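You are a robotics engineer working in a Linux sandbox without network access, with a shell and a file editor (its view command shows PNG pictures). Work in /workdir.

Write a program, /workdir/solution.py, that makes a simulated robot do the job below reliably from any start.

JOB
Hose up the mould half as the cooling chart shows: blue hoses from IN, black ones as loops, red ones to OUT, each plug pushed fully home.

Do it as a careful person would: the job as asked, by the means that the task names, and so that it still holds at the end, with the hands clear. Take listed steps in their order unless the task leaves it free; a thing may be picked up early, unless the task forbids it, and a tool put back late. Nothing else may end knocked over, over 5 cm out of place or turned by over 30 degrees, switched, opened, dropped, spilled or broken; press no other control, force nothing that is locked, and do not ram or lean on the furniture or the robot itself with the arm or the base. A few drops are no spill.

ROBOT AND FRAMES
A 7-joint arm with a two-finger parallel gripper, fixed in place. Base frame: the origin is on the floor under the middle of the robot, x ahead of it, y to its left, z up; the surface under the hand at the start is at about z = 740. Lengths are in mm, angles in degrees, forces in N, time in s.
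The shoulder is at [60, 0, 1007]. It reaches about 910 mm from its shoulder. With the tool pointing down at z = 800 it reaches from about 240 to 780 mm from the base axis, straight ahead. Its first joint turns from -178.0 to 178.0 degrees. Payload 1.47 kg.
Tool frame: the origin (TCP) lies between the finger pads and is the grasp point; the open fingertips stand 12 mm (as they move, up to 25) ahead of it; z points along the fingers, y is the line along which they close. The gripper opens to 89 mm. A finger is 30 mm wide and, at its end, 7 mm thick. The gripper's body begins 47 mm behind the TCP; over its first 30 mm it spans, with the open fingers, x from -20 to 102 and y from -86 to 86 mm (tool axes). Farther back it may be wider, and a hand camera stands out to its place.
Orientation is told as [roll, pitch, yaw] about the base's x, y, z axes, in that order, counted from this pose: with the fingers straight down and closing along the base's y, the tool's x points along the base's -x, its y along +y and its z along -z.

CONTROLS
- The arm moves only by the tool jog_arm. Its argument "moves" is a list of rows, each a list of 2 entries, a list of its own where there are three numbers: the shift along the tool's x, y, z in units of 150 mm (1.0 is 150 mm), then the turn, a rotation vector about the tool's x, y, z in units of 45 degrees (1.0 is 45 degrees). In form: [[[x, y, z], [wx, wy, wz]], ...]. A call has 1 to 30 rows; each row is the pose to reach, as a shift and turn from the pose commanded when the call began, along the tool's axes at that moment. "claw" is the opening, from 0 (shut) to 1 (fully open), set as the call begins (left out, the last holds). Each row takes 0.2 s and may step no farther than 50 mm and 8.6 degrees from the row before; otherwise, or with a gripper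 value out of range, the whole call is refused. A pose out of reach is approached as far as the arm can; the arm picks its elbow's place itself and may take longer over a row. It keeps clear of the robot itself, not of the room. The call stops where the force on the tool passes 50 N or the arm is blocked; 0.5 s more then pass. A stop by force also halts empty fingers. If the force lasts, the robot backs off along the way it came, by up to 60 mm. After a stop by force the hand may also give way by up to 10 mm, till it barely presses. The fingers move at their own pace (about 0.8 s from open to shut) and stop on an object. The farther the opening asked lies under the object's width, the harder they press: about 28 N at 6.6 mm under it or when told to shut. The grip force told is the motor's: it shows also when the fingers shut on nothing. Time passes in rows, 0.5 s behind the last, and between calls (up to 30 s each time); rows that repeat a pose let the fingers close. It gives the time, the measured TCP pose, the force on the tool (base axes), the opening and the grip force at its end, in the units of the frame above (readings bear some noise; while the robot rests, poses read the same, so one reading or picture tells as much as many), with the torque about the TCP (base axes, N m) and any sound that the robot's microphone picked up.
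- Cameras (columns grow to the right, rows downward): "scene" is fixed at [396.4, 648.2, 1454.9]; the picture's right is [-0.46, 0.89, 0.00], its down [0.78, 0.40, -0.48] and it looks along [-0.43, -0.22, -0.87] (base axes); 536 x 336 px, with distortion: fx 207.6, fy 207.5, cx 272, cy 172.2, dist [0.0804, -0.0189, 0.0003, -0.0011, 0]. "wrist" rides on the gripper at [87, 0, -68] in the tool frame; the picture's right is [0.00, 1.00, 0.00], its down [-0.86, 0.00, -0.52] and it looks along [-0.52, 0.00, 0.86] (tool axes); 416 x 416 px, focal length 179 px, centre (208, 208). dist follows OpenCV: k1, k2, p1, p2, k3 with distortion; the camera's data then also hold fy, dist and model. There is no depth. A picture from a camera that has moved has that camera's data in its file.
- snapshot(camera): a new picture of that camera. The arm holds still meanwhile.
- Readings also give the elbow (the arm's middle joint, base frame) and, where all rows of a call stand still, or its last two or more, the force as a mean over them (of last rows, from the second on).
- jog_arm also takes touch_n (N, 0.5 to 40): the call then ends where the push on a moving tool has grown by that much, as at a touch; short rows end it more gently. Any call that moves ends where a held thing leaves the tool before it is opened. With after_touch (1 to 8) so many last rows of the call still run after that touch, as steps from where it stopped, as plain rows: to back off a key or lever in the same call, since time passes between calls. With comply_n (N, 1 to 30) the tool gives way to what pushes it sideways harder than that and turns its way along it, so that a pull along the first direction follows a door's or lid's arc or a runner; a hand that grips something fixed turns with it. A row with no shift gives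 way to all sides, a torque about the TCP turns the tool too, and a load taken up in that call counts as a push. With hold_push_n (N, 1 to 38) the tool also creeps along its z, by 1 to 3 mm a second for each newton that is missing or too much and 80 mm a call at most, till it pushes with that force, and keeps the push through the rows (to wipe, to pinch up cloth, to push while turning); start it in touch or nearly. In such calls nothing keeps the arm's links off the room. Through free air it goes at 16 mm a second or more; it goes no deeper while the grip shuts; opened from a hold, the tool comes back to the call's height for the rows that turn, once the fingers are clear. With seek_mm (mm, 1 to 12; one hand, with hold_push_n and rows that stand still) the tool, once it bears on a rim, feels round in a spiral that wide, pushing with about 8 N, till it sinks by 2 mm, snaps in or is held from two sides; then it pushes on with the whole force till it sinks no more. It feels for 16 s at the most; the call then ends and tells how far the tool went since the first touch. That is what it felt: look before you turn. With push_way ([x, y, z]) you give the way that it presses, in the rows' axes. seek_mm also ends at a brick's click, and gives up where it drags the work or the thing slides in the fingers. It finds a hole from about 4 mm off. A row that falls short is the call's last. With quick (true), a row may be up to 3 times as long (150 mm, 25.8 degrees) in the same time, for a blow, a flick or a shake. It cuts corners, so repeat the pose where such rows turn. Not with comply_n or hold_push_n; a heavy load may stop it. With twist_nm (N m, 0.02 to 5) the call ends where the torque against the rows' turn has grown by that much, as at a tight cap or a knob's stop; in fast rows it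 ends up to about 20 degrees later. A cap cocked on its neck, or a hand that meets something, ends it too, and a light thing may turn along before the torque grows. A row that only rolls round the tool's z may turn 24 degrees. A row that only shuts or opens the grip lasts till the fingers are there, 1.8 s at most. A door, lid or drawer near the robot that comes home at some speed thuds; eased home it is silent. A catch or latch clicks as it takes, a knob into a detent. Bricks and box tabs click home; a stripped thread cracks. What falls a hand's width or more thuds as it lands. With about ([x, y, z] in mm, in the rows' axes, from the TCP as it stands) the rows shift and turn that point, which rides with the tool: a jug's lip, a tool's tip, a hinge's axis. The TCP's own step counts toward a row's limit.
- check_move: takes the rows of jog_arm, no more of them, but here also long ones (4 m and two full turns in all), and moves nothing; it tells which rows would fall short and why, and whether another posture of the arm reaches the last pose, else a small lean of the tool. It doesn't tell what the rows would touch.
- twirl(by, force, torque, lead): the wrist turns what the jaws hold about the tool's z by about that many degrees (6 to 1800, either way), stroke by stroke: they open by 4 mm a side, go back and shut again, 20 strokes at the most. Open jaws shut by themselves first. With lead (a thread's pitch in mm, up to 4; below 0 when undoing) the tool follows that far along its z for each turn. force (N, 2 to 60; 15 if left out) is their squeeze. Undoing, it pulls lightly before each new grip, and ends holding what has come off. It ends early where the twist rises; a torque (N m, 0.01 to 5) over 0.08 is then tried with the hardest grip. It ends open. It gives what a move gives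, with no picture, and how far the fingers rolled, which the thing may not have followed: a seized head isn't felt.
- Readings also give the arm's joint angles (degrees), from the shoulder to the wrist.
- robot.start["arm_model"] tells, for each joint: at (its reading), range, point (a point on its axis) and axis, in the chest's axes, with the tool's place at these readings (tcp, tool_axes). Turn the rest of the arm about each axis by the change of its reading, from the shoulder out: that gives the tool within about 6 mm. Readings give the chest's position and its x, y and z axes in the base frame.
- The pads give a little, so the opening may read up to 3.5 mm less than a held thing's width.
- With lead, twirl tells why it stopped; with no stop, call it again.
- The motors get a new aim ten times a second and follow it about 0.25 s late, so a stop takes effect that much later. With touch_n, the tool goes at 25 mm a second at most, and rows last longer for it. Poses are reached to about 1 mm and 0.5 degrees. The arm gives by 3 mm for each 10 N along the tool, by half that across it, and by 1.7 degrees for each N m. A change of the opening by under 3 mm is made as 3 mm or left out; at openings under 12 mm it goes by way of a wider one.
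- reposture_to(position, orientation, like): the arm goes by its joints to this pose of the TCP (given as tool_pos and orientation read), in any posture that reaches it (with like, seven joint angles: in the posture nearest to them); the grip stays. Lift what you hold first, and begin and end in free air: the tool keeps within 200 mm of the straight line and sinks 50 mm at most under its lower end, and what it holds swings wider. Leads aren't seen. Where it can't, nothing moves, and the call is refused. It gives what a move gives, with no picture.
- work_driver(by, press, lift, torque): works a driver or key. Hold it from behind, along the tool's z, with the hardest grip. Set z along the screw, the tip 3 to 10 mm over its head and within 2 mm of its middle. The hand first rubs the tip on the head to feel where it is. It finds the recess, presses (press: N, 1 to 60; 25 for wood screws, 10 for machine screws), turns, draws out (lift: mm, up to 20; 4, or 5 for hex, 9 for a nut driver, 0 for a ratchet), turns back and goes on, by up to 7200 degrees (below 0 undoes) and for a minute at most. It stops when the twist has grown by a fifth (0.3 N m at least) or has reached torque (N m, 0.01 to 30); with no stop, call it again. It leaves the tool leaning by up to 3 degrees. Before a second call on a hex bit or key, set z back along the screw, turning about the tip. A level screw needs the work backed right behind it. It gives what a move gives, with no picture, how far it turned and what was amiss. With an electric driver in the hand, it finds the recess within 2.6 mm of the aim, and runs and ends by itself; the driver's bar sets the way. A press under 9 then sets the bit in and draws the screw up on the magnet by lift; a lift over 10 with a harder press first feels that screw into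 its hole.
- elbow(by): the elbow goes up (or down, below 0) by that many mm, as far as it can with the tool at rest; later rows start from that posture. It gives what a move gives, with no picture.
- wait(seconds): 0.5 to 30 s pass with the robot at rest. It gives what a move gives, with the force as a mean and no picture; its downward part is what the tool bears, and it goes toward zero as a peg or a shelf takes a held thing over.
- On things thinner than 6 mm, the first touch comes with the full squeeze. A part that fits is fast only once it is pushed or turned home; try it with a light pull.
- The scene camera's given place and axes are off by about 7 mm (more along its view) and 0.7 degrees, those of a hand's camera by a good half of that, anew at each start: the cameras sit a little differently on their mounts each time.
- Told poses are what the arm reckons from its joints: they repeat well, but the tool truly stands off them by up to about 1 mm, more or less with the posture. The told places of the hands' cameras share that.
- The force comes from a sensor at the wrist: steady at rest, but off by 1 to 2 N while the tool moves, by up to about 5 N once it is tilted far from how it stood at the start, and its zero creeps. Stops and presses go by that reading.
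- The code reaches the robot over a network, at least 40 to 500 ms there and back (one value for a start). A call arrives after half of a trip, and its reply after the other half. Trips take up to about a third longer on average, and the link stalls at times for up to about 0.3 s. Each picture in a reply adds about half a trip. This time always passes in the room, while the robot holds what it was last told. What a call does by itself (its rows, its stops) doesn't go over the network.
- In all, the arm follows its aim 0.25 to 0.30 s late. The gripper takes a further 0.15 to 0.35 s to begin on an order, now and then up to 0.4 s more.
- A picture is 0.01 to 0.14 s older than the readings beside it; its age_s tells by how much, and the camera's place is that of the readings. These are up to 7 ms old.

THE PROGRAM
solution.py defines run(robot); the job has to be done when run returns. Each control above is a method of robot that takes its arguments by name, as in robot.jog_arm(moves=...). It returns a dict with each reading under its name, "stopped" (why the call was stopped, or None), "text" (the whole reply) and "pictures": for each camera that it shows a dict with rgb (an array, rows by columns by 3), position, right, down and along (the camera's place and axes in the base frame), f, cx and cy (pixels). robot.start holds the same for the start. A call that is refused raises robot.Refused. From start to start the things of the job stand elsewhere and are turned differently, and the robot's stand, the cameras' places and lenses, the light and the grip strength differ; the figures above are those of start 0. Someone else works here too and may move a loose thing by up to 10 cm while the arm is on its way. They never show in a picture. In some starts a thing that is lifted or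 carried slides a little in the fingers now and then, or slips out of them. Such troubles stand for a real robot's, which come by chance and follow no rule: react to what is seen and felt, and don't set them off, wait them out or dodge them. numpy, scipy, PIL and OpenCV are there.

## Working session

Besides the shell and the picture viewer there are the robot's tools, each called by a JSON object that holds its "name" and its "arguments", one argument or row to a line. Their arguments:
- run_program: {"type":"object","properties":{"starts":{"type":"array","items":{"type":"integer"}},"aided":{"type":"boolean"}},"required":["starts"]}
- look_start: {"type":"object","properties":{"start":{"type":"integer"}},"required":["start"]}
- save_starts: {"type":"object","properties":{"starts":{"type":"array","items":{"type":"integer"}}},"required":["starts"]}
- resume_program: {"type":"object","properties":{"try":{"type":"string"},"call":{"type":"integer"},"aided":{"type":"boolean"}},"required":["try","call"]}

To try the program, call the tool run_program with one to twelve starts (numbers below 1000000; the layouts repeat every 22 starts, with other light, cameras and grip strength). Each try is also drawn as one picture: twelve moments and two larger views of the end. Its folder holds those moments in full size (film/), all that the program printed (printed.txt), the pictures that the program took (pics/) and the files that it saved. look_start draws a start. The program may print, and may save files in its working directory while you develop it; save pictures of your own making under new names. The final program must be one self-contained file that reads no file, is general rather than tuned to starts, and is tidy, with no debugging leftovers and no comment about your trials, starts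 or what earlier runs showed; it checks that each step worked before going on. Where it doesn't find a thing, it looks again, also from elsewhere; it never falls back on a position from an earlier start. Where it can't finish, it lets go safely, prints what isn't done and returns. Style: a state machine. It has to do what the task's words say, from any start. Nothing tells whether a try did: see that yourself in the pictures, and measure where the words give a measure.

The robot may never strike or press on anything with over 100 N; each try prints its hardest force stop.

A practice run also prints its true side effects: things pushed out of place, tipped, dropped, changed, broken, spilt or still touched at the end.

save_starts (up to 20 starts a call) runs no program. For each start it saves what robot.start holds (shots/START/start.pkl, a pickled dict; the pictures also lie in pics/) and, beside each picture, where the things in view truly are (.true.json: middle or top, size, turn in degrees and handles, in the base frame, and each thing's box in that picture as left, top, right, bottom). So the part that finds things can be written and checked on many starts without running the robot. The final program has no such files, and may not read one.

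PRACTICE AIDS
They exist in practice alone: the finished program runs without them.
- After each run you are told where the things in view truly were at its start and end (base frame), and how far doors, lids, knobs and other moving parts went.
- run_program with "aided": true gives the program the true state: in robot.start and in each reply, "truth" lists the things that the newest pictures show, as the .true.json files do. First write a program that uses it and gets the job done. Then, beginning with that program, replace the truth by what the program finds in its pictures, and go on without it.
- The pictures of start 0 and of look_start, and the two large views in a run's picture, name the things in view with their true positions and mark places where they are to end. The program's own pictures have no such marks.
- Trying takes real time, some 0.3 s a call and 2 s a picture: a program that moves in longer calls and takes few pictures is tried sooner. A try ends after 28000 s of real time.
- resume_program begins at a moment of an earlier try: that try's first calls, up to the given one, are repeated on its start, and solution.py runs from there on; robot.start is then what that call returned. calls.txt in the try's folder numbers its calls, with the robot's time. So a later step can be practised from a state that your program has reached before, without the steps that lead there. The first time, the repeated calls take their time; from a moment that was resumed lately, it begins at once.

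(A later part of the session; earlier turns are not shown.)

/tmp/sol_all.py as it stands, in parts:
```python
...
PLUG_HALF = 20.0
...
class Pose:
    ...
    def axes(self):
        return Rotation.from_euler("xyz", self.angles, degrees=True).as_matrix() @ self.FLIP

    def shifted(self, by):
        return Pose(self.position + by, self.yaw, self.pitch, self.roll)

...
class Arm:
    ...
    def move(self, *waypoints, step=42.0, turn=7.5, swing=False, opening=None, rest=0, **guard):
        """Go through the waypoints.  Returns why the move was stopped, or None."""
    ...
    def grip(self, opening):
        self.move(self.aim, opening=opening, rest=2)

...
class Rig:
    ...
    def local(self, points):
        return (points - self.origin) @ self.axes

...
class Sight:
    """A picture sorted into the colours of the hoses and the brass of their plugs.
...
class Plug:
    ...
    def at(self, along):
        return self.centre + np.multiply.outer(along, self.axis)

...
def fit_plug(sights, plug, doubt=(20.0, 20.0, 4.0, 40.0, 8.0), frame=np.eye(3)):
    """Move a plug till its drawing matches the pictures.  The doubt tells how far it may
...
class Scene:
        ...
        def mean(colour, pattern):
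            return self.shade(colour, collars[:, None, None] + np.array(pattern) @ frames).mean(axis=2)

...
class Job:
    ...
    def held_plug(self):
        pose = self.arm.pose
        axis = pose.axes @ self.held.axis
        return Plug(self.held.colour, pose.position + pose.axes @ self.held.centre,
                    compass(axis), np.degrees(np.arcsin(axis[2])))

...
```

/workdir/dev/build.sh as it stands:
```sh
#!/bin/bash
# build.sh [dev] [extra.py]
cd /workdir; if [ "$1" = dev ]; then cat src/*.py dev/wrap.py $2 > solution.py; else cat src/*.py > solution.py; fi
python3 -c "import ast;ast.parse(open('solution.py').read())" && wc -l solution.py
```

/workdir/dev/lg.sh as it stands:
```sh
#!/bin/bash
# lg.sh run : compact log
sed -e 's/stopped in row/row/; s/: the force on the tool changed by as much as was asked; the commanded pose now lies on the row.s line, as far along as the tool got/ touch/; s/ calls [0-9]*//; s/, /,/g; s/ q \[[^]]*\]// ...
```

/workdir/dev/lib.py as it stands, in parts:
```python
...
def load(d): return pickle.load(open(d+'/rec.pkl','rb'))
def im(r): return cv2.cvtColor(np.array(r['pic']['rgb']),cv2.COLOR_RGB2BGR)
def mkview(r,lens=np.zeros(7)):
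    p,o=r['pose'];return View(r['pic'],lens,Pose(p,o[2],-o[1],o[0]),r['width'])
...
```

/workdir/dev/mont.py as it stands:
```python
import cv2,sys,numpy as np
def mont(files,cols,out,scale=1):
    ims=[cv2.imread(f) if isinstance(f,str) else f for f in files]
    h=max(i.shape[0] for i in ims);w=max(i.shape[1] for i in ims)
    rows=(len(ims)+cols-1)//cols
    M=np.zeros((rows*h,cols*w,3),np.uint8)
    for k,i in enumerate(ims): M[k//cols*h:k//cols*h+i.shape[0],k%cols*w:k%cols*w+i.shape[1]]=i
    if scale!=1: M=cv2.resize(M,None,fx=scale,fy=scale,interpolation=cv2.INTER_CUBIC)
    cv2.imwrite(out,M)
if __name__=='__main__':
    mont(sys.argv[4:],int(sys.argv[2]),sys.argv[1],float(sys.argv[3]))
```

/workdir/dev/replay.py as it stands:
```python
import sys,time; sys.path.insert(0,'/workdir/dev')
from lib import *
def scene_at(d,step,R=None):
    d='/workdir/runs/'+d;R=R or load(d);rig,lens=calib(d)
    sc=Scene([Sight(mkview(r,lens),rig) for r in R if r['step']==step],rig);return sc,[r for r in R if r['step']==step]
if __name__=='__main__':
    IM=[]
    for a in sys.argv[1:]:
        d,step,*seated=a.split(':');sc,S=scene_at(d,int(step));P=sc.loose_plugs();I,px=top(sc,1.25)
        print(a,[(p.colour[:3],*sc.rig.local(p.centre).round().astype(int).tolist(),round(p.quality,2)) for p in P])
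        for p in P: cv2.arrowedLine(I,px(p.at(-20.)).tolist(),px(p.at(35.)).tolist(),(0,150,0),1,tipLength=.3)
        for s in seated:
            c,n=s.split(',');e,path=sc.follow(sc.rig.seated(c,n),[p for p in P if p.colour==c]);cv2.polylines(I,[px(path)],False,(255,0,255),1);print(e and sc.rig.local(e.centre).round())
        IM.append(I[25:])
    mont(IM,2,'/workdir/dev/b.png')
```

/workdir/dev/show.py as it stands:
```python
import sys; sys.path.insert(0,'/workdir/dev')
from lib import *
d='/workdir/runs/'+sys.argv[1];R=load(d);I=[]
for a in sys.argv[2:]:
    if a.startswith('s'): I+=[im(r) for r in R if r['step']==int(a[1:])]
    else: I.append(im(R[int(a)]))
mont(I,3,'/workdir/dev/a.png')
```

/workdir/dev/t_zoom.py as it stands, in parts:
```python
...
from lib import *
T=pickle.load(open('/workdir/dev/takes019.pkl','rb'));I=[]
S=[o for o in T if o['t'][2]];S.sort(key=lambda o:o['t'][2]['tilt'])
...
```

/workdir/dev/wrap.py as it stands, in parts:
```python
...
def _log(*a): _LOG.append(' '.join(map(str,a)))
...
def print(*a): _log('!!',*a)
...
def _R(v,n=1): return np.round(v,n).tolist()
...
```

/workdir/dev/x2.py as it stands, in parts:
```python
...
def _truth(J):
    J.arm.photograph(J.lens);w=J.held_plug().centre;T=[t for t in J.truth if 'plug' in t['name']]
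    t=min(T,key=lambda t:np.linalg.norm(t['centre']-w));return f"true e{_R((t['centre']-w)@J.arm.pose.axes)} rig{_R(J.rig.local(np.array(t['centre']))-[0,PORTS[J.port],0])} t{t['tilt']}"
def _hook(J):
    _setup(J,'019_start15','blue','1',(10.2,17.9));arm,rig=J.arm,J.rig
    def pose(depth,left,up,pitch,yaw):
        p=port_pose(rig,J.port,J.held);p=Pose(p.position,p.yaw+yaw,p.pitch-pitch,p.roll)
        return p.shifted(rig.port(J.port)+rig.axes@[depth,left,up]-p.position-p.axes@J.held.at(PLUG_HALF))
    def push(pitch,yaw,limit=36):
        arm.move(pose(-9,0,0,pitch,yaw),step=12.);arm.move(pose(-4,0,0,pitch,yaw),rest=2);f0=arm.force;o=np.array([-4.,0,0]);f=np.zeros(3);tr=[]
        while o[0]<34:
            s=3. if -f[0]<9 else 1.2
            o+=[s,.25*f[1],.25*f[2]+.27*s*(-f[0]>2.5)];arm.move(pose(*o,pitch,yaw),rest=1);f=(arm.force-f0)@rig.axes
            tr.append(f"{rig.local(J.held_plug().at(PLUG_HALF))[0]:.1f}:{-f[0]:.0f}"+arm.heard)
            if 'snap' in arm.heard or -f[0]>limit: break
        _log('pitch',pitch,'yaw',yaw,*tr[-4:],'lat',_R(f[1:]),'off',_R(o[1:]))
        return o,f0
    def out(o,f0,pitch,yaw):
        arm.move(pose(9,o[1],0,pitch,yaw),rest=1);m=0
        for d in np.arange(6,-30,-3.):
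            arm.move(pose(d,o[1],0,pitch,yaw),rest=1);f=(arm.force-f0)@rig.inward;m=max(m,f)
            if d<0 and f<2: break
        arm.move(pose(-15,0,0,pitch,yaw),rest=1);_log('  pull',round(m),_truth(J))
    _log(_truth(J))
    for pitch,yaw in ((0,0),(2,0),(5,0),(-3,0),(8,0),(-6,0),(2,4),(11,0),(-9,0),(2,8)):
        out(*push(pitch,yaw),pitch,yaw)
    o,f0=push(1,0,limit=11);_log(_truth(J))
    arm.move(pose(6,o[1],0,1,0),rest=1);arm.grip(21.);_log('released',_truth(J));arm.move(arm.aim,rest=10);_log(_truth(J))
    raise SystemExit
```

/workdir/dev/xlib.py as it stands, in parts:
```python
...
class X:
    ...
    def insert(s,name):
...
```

```bash
cd /workdir
python3 - <<'EOF'
s=open('/workdir/dev/x2.py').read()
a=s.index("    _log(_truth(J))\n    for pitch")
s=s[:a]+'''    def on(o,f0,pitch,limit=44):
        f=np.zeros(3);tr=[]
        for k in range(30):
            s=3. if -f[0]<9 else 2.
            o+=[s,.25*f[1],.25*f[2]+.27*s*(-f[0]>2.5)];st=arm.move(pose(*o,pitch,0),rest=1);f=(arm.force-f0)@rig.axes
            tr.append(f"{rig.local(J.held_plug().at(PLUG_HALF))[0]:.1f}:{-f[0]:.0f}"+arm.heard)
            if 'snap' in arm.heard or -f[0]>limit or st: break
        _log('   on',*tr,'lat',_R(f[1:]),'off',_R(o[1:]),_truth(J));return o
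    def relax(f0,pitch):
        for k in range(3):
            f=(arm.force-f0)@rig.axes;arm.move(arm.aim.shifted(rig.axes@(f*[.3,.2,.2]+[.9,0,0])),rest=1)
        _log('   relaxed',_R((arm.force-f0)@rig.axes),_truth(J))
    for pitch,back,down in ((-6,0,0),(-6,28,5),(9,28,5),(-6,22,3),(9,0,0)):
        o,f0=push(pitch,0,limit=20);relax(f0,pitch);arm.grip(21.)
        o=np.array([5.-back,0,-down]);arm.move(pose(*o,2,0),step=8.,rest=1);_log('   open',_truth(J));arm.grip(0.);_log('   shut w',arm.width,_R((arm.force-f0)@rig.axes),_truth(J))
        o=on(o,f0,2);relax(f0,2);arm.grip(24.);arm.move(pose(9.5,0,0,0,0),step=8.,rest=1);arm.grip(0.)
        out(np.zeros(3),f0,0,0)
    raise SystemExit
'''
open('/workdir/dev/x3.py','w').write(s)
EOF
dev/build.sh dev dev/x3.py
```

```text
1669 solution.py
```

{"name": "resume_program", "arguments": {
  "try": "runs/019_start15",
  "call": 66,
  "aided": true
}}

```text
start 15: the program ran to its end; ended at 419 s after 274 calls; force stops 0; side effects: none; picture: runs/021_start15/film.png
truly, at the start (base frame, mm): blue hose middle [245.0, 582.0, 744.0]; blue hose plug middle [115.0, 707.0, 748.0], turned 44.0 degrees; blue hose plug middle [376.0, 458.0, 748.0], turned -118.0 degrees; blue hose middle [191.0, 480.0, 744.0]; blue hose plug middle [56.0, 597.0, 748.0], turned -119.0 degrees; blue hose plug middle [313.0, 348.0, 748.0], turned 12.0 degrees; black hose middle [165.0, 456.0, 747.0]; black hose plug middle [32.0, 521.0, 748.0], turned -121.0 degrees; black hose plug middle [310.0, 432.0, 748.0], turned 79.0 degrees; black hose middle [400.0, 203.0, 744.0]; black hose plug middle [304.0, 318.0, 748.0], turned 38.0 degrees; black hose plug middle [495.0, 88.0, 748.0], turned -135.0 degrees;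 red hose middle [635.0, 134.0, 744.0]; red hose plug middle [538.0, 285.0, 748.0], turned -147.0 degrees; red hose plug middle [731.0, -18.0, 748.0], turned 33.0 degrees; red hose middle [597.0, 214.0, 747.0]
truly, at the end (base frame, mm): blue hose middle [246.0, 583.0, 745.0]; blue hose middle [191.0, 490.0, 746.0]; black hose middle [157.0, 458.0, 744.0]; black hose plug middle [20.0, 516.0, 748.0], turned 62.0 degrees; black hose plug middle [302.0, 423.0, 749.0], turned -98.0 degrees; black hose middle [400.0, 203.0, 744.0]; black hose plug middle [304.0, 318.0, 748.0], turned 38.0 degrees; black hose plug middle [495.0, 88.0, 748.0], turned -135.0 degrees; red hose middle [635.0, 134.0, 744.0]; red hose plug middle [731.0, -18.0, 748.0], turned 33.0 degrees; red hose middle [597.0, 214.0, 747.0]; cooling chart middle [697.0, 559.0, 915.0], turned -45.0 degrees
```

```bash
cd /workdir && dev/lg.sh 021_start15 | cut -c1-260; python3 - <<'EOF'
import sys; sys.path.insert(0,'/workdir/dev')
from lib import *
R=load('/workdir/runs/021_start15')
mont([cv2.resize(im(r)[120:330,128:288],None,fx=1.3,fy=1.3) for r in R[6:18]],6,'/workdir/dev/a.png')
EOF
```

```text
pitch -6 yaw 0 4.4:18 4.4:17 4.4:19 4.6:23 lat [-1.2,1.8] off [-1.6,6.2]
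   relaxed [-4.8,0.7,-4.8] true e[-91.5,28.1,52.4] rig[-112.2,-28.2,-38.9] t90
   open true e[-98.1,28.6,34.9] rig[-112.2,-28.2,-38.9] t90
   shut w 16.8 [-0.3,0.7,0.2] true e[-97.7,29.1,34.9] rig[-112.2,-28.2,-38.9] t90
  heard snap
   on 4.3:8 4.6:12 5.5:16 5.7:17 5.9:19 6.5:22 9.6:18snap lat [-0.1,-1.3] off [-0.1,7.7] true e[-101.8,28.8,38.7] rig[-112.2,-28.2,-38.9] t90
   relaxed [-4.8,1.4,-4.2] true e[-102.8,28.8,36.9] rig[-112.2,-28.2,-38.9] t90
  heard pop
  pull 16 true e[1.1,0.2,2.4] rig[-34.4,0.0,-1.9] t93
pitch -6 yaw 0 4.6:14 4.8:17 5.1:19 5.2:21 lat [-1.3,1.8] off [-0.9,7.5]
   relaxed [-4.6,1.5,-4.1] true e[-91.7,28.6,53.4] rig[-112.2,-28.2,-38.9] t90
   open true e[30.2,-0.2,-4.2] rig[-13.9,0.7,0.1] t91
   shut w 5.2 [-0.4,0.2,0.5] true e[29.4,0.5,-4.4] rig[-14.6,-0.0,0.1] t91
  stop: row 2: the arm was blocked; the commanded pose is now the measured one [-50,150,7] [-9.7,-0.5,3.8]
   on -23.3:5 -22.2:8 -21.5:12 -21.0:13 -20.3:17 -19.8:19 -19.2:21 -18.6:23 -18.2:27 -18.5:31 -18.5:33 -18.4:36 -18.5:39 -18.5:40 -18.5:40 -18.3:41 -17.9:42 -17.9:42 -20.5:10 lat [-0.6,4.3] off [0.9,12.4] true e[-70.2,30.3,32.0] rig[-112.2,-28.2,-38.9] t90
   relaxed [-5.3,-0.6,2.4] true e[-68.7,29.9,33.2] rig[-112.2,-28.2,-38.9] t90
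  pull 7 true e[-5.5,0.4,1.0] rig[-38.0,-0.7,-0.9] t94
pitch 9 yaw 0 9.2:18 9.3:19 9.6:20 9.7:23 lat [-1.0,2.1] off [-0.3,7.3]
   relaxed [-4.9,1.0,-0.1] true e[-105.8,26.8,21.0] rig[-111.5,-27.5,-38.9] t90
   open true e[23.9,0.1,-0.3] rig[-16.0,-0.0,-3.9] t103
   shut w 5.2 [-1.8,-0.2,-0.1] true e[24.4,0.3,-0.4] rig[-16.8,-0.7,-4.9] t104
  stop: row 2: the arm was blocked; the commanded pose is now the measured one [-48,145,5] [-9.9,-1.1,3.8]
   on -21.0:7 -20.5:12 -20.2:13 -20.0:16 -19.6:20 -19.2:22 -18.8:24 -18.5:28 -18.5:33 -18.4:36 -18.5:38 -18.4:41 -18.4:42 -18.4:42 -18.5:42 -18.4:44 -18.5:43 -18.8:10 lat [-1.0,3.8] off [-2.1,10.9] true e[-71.5,24.2,29.7] rig[-111.5,-27.5,-38.9] t90
   relaxed [-2.2,-0.9,1.5] true e[-71.5,24.5,29.5] rig[-111.5,-27.5,-38.9] t90
  pull 1 true e[-7.2,-0.1,6.9] rig[-40.8,0.7,-7.9] t114
pitch -6 yaw 0 9.9:8 10.1:15 10.3:17 10.6:20 lat [-1.9,2.2] off [-0.9,2.7]
   relaxed [-2.4,0.8,-0.8] true e[-97.3,27.1,50.2] rig[-111.5,-27.5,-38.9] t90
   open true e[-78.6,27.8,28.9] rig[-111.5,-27.5,-38.9] t90
   shut w 0.0 [-0.0,0.0,0.3] true e[-78.7,27.9,29.1] rig[-111.5,-27.5,-38.9] t90
   on -12.3:0 -8.7:0 -6.0:0 -3.0:0 -0.5:0 3.3:0 6.4:0 9.2:0 11.6:0 15.1:0 15.7:6 15.7:10 15.7:13 15.8:17 15.8:19 15.9:23 16.0:26 16.0:30 16.0:35 16.0:38 15.9:40 16.0:42 16.0:43 16.0:43 16.0:44 16.0:44 lat [1.3,4.7] off [-3.2,17.3] true e[-107.7,26.6,33.7] rig[
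   relaxed [-12.4,0.6,-6.5] true e[-108.0,26.6,38.7] rig[-111.5,-27.5,-38.9] t90
  pull 0 true e[-78.2,28.2,35.5] rig[-111.5,-27.5,-38.9] t90
pitch 9 yaw 0 15.0:15 15.0:18 15.0:19 15.0:20 lat [-0.4,1.5] off [-1.5,6.4]
   relaxed [-5.3,0.7,0.0] true e[-110.9,27.7,18.2] rig[-111.5,-27.5,-38.9] t90
   open true e[-100.5,28.2,30.5] rig[-111.5,-27.5,-38.9] t90
   shut w 0.0 [-0.1,-0.1,0.0] true e[-100.4,28.2,30.5] rig[-111.5,-27.5,-38.9] t90
   on 10.6:0 12.8:0 15.6:2 15.6:7 15.8:13 15.8:17 15.8:21 15.9:23 15.9:26 15.9:30 16.0:34 16.0:35 16.0:39 16.0:41 16.0:43 16.0:43 15.9:43 15.9:45 lat [0.6,5.9] off [-3.6,18.1] true e[-107.6,26.9,36.5] rig[-111.5,-27.5,-38.9] t90
   relaxed [-12.7,0.5,-5.9] true e[-108.2,27.0,40.6] rig[-111.5,-27.5,-38.9] t90
  pull 0 true e[-78.7,28.8,35.2] rig[-111.5,-27.5,-38.9] t90
```

View /workdir/dev/a.png

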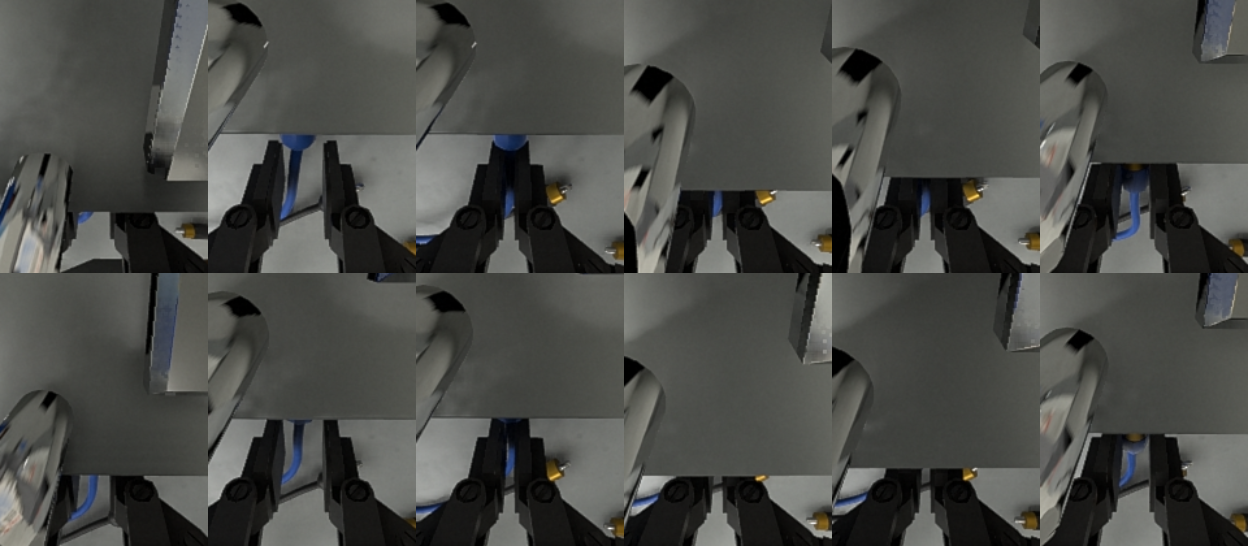

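```bash
cd /workdir
cat > dev/t_pitch.py <<'EOF'
import sys,time; sys.path.insert(0,'/workdir/dev')
from lib import *
T=pickle.load(open('/workdir/dev/takes019.pkl','rb'));out=[]
for o in T:
    t=o['t'][0]
    if not t: continue
    org,y,lens=o['cal'];rig=Rig(org,y);S=[Sight(mkview(r,lens),rig) for r in o['recs'][:3]]
    c=np.array(t['centre'],float);p=fit_plug(S,Plug(t['name'].split()[0],c+[.7,-.7,0],o['yaw'],0))
    out.append((t['tilt']-90,p.pitch,p.centre[2]-rig.bench,'bla blu red'.split().index(p.colour[:3]),p.quality))
out=np.array(out)
for c in range(3):
    A=out[out[:,3]==c];A=A[np.argsort(A[:,0])];print(c,*[f'{a[0]:.0f}:{a[1]:.0f}' for a in A],'z',A[:,2].mean().round(1),A[:,2].std().round(1))
EOF
python3 dev/t_pitch.py
```

```text
0 -6:-4 -6:-6 -6:-7 -6:-7 -6:-6 -5:-6 -3:-7 -2:-3 -2:-5 -1:-3 -1:-3 -1:-2 -1:-3 -1:-3 0:-3 0:1 0:-4 0:-2 0:-6 0:-1 0:-2 0:-3 0:-2 0:-0 0:-0 z 7.4 0.5
1 -7:-10 -6:-8 -5:-8 -4:-5 -3:-3 -2:-2 -2:-2 -2:-1 -1:-2 0:2 0:2 0:1 0:1 0:2 0:-0 0:0 0:-1 0:0 0:2 0:-0 0:1 0:2 0:1 0:-1 0:-1 0:1 z 7.8 0.4
2 -4:-3 -2:-2 -1:-1 0:2 0:3 0:2 0:2 0:1 0:2 0:0 0:0 0:0 0:1 0:1 0:2 0:1 0:0 0:1 0:1 2:1 z 7.9 0.3
```

```bash
cd /workdir; dev/lg.sh 019_start7 | sed -n '/^55 survey/,/^64 /p' | cut -c1-200; python3 dev/replay.py 019_start7:55 019_start7:64 | cut -c1-400;  python3 dev/show.py 019_start7 s59 s62
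```

```text
55 survey t 605 - 621 pics 107 w 88.8
  take black [-226,-124,-41] 103 -6 cost 0.0 -> 7 landing [-190,120,-40] 0.0 lean 0.0 pull [-209,136,77]
  slide 1.25 held [10.5,18.4] true [11.2,-0.5,19.1]
59 take t 621 - 641 pics 111 w 16.0
60 pull_free t 641 - 653 pics 111 w 15.6
  heard thud,thud
61 lay t 653 - 670 pics 111 w 16.0
  slide 1.5 held [10.5,18.4] true [11.3,0.4,18.5]
62 carry t 670 - 672 pics 112 w 15.6
  push 7 (0,0) True 5.2:19 8.8:16snap off [-0.1,0.6]
63 plug_in t 672 - 693 pics 112 w 88.8
  plugs 3
64 survey t 693 - 708 pics 119 w 88.8
019_start7:55 [('red', -15, -398, -40, 0.96), ('red', -164, -59, -41, 0.94), ('bla', -226, -124, -41, 0.94), ('red', -244, -408, -42, 0.94), ('red', -110, -51, -41, 0.93), ('bla', -190, -420, -42, 0.91)]
019_start7:64 [('red', -14, -398, -41, 0.95), ('red', -111, -51, -41, 0.93), ('bla', -201, 83, -41, 0.92)]
```

View /workdir/dev/b.png

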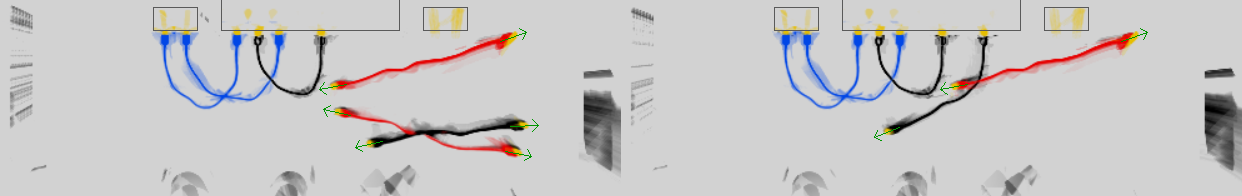

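View /workdir/dev/a.png

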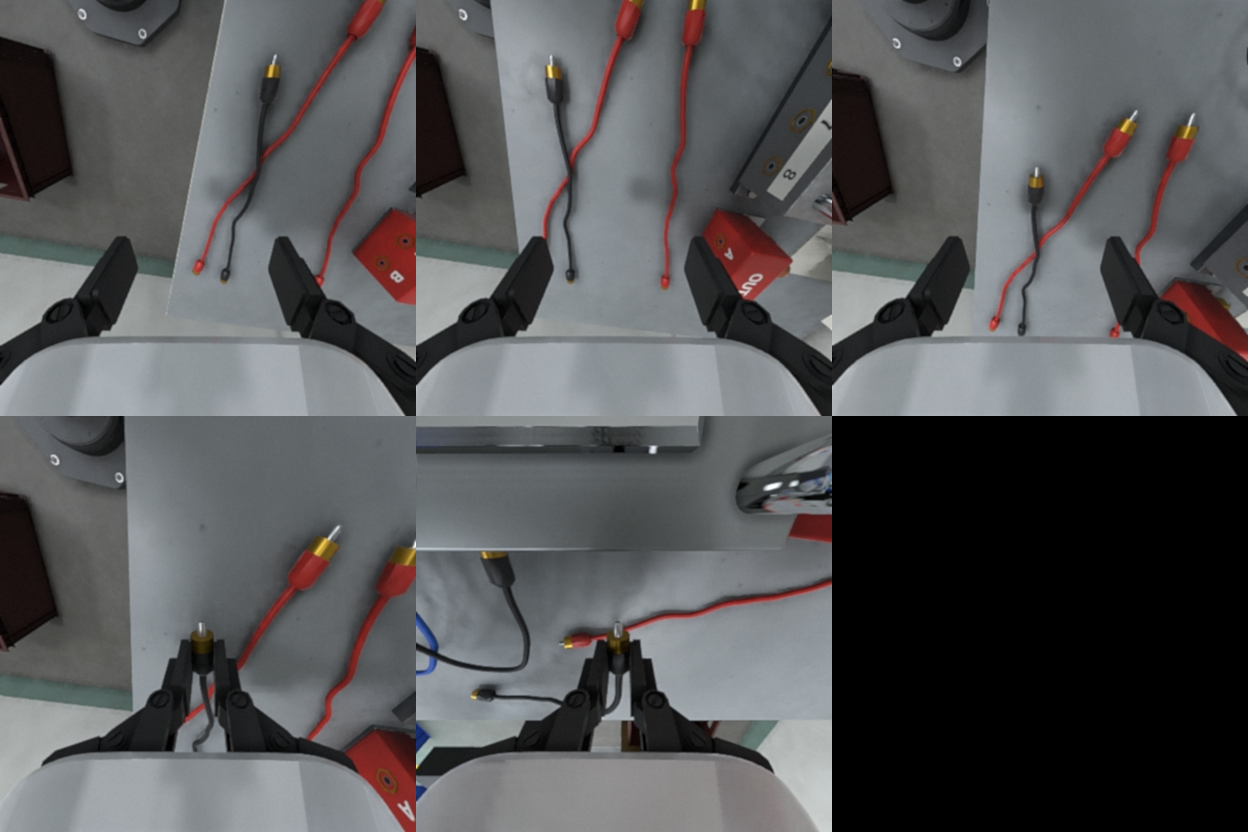

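```bash
cd /workdir && ls -la src dev runs 2>/dev/null | head -120 && wc -l src/*.py
```

```text
dev:
total 199008
drwxr-xr-x 2 agent agent      4096 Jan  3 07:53 .
drwxr-xr-x 9 agent agent      4096 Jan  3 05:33 ..
-rw-r--r-- 1 agent agent   1081810 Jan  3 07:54 a.png
-rw-r--r-- 1 agent agent    102976 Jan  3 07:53 b.png
-rw-r--r-- 1 agent agent    475479 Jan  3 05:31 b_2.png
-rw-r--r-- 1 agent agent    422228 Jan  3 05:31 b_7.png
-rw-r--r-- 1 agent agent       660 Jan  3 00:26 ba0.pkl
-rw-r--r-- 1 agent agent      3338 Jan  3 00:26 ba0.py
-rw-r--r-- 1 agent agent      1716 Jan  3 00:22 base.py
-rwxr-xr-x 1 agent agent       239 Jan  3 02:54 build.sh
-rw-r--r-- 1 agent agent    410090 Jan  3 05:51 c0.png
-rw-r--r-- 1 agent agent    419827 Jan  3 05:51 c11.png
-rw-r--r-- 1 agent agent      2144 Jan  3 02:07 collect_main.py
-rw-r--r-- 1 agent agent      1070 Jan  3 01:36 e1.py
-rw-r--r-- 1 agent agent       666 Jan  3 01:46 e2.py
-rw-r--r-- 1 agent agent      1937 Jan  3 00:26 kin.py
-rwxr-xr-x 1 agent agent       285 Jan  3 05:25 lg.sh
-rw-r--r-- 1 agent agent      2460 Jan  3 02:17 lib.py
-rwxr-xr-x 1 agent agent       408 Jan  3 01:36 mk.sh
-rw-r--r-- 1 agent agent      1238 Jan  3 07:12 mk_takes.py
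-rw-r--r-- 1 agent agent       571 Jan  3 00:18 mont.py
-rw-r--r-- 1 agent agent      7187 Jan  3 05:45 paths0.pkl
-rw-r--r-- 1 agent agent      7187 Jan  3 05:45 paths1.pkl
-rw-r--r-- 1 agent agent      7187 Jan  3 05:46 paths10.pkl
-rw-r--r-- 1 agent agent      7115 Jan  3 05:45 paths11.pkl
-rw-r--r-- 1 agent agent      7115 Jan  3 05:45 paths12.pkl
-rw-r--r-- 1 agent agent      7139 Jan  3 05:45 paths13.pkl
-rw-r--r-- 1 agent agent      7115 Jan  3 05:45 paths14.pkl
-rw-r--r-- 1 agent agent      7139 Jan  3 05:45 paths15.pkl
-rw-r--r-- 1 agent agent      7139 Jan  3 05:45 paths16.pkl
-rw-r--r-- 1 agent agent      7163 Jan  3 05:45 paths17.pkl
-rw-r--r-- 1 agent agent      7163 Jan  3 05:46 paths18.pkl
-rw-r--r-- 1 agent agent      7091 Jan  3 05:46 paths19.pkl
-rw-r--r-- 1 agent agent      7139 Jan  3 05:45 paths2.pkl
-rw-r--r-- 1 agent agent      7187 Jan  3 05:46 paths20.pkl
-rw-r--r-- 1 agent agent      7187 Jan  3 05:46 paths21.pkl
-rw-r--r-- 1 agent agent      7163 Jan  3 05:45 paths3.pkl
-rw-r--r-- 1 agent agent      7163 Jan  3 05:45 paths4.pkl
-rw-r--r-- 1 agent agent      7163 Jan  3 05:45 paths5.pkl
-rw-r--r-- 1 agent agent      7163 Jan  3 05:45 paths6.pkl
-rw-r--r-- 1 agent agent      7163 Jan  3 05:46 paths7.pkl
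-rw-r--r-- 1 agent agent      7163 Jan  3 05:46 paths8.pkl
-rw-r--r-- 1 agent agent      7163 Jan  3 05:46 paths9.pkl
-rw-r--r-- 1 agent agent       305 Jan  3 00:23 pk.py
-rw-r--r-- 1 agent agent       941 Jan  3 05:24 replay.py
-rw-r--r-- 1 agent agent   2662296 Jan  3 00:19 s.png
-rw-r--r-- 1 agent agent    483785 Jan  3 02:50 s0.png
-rw-r--r-- 1 agent agent    682922 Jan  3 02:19 s11.png
-rw-r--r-- 1 agent agent    383334 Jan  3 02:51 s16.png
-rw-r--r-- 1 agent agent    471727 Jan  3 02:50 s8.png
-rw-r--r-- 1 agent agent       271 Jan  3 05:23 show.py
-rw-r--r-- 1 agent agent     80485 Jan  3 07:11 sol_019.py
-rw-r--r-- 1 agent agent      1583 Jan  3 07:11 sum.py
-rw-r--r-- 1 agent agent       422 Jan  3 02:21 t1.py
-rw-r--r-- 1 agent agent       924 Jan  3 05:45 t_cross.py
-rw-r--r-- 1 agent agent       879 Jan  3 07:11 t_inhand.py
-rw-r--r-- 1 agent agent       666 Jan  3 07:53 t_pitch.py
-rw-r--r-- 1 agent agent      1733 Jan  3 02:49 t_plan.py
-rw-r--r-- 1 agent agent      1286 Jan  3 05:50 t_plan2.py
-rw-r--r-- 1 agent agent      1139 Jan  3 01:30 t_plugs.py
-rw-r--r-- 1 agent agent      1647 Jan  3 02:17 t_scene.py
-rw-r--r-- 1 agent agent      1175 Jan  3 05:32 t_trace.py
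-rw-r--r-- 1 agent agent       461 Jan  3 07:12 t_zoom.py
-rw-r--r-- 1 agent agent 193303503 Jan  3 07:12 takes019.pkl
-rw-r--r-- 1 agent agent   2441215 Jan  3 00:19 w.png
-rw-r--r-- 1 agent agent      4018 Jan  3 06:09 wrap.py
-rw-r--r-- 1 agent agent      1690 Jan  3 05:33 x1.py
-rw-r--r-- 1 agent agent      2112 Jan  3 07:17 x2.py
-rw-r--r-- 1 agent agent      2956 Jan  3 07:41 x3.py
-rw-r--r-- 1 agent agent      5447 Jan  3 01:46 xlib.py

runs:
total 268
drwxr-xr-x 67 agent agent 4096 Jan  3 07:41 .
drwxr-xr-x  9 agent agent 4096 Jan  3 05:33 ..
drwxr-xr-x  3 agent agent 4096 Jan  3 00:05 002_start1
drwxr-xr-x  4 agent agent 4096 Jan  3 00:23 004_start0
drwxr-xr-x  4 agent agent 4096 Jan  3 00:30 005_start0
drwxr-xr-x  4 agent agent 4096 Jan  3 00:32 006_start0
drwxr-xr-x  4 agent agent 4096 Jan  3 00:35 007_start0
drwxr-xr-x  4 agent agent 4096 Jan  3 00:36 008_start0
drwxr-xr-x  4 agent agent 4096 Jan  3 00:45 009_start0
drwxr-xr-x  4 agent agent 4096 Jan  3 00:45 009_start20
drwxr-xr-x  4 agent agent 4096 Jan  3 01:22 010_start0
drwxr-xr-x  4 agent agent 4096 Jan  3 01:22 010_start1
drwxr-xr-x  4 agent agent 4096 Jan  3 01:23 010_start10
drwxr-xr-x  4 agent agent 4096 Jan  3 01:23 010_start2
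drwxr-xr-x  4 agent agent 4096 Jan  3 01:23 010_start3
drwxr-xr-x  4 agent agent 4096 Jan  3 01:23 010_start4
drwxr-xr-x  4 agent agent 4096 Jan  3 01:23 010_start5
drwxr-xr-x  4 agent agent 4096 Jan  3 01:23 010_start6
drwxr-xr-x  4 agent agent 4096 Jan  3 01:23 010_start7
drwxr-xr-x  4 agent agent 4096 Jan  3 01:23 010_start8
drwxr-xr-x  4 agent agent 4096 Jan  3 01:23 010_start9
drwxr-xr-x  4 agent agent 4096 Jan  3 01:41 011_start2
drwxr-xr-x  4 agent agent 4096 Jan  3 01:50 012_start2
drwxr-xr-x  4 agent agent 4096 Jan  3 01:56 013_start0
drwxr-xr-x  4 agent agent 4096 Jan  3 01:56 013_start13
drwxr-xr-x  4 agent agent 4096 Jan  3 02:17 014_start0
drwxr-xr-x  4 agent agent 4096 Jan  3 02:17 014_start1
drwxr-xr-x  4 agent agent 4096 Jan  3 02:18 014_start10
drwxr-xr-x  4 agent agent 4096 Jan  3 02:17 014_start2
drwxr-xr-x  4 agent agent 4096 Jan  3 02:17 014_start3
drwxr-xr-x  4 agent agent 4096 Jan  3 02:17 014_start4
drwxr-xr-x  4 agent agent 4096 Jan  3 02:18 014_start5
drwxr-xr-x  4 agent agent 4096 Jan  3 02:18 014_start6
drwxr-xr-x  4 agent agent 4096 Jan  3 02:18 014_start7
drwxr-xr-x  4 agent agent 4096 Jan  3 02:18 014_start8
drwxr-xr-x  4 agent agent 4096 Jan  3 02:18 014_start9
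drwxr-xr-x  4 agent agent 4096 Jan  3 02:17 015_start11
drwxr-xr-x  4 agent agent 4096 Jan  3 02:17 015_start12
drwxr-xr-x  4 agent agent 4096 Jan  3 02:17 015_start13
drwxr-xr-x  4 agent agent 4096 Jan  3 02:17 015_start14
drwxr-xr-x  4 agent agent 4096 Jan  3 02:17 015_start15
drwxr-xr-x  4 agent agent 4096 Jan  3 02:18 015_start16
drwxr-xr-x  4 agent agent 4096 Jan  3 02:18 015_start17
drwxr-xr-x  4 agent agent 4096 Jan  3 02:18 015_start18
drwxr-xr-x  4 agent agent 4096 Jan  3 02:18 015_start19
   85 src/10_head.py
  176 src/20_arm.py
   31 src/25_hand.py
   56 src/30_view.py
  192 src/40_rig.py
  144 src/50_plugs.py
  176 src/55_scene.py
   91 src/60_chart.py
  217 src/70_plan.py
  385 src/80_job.py
 1553 total
```

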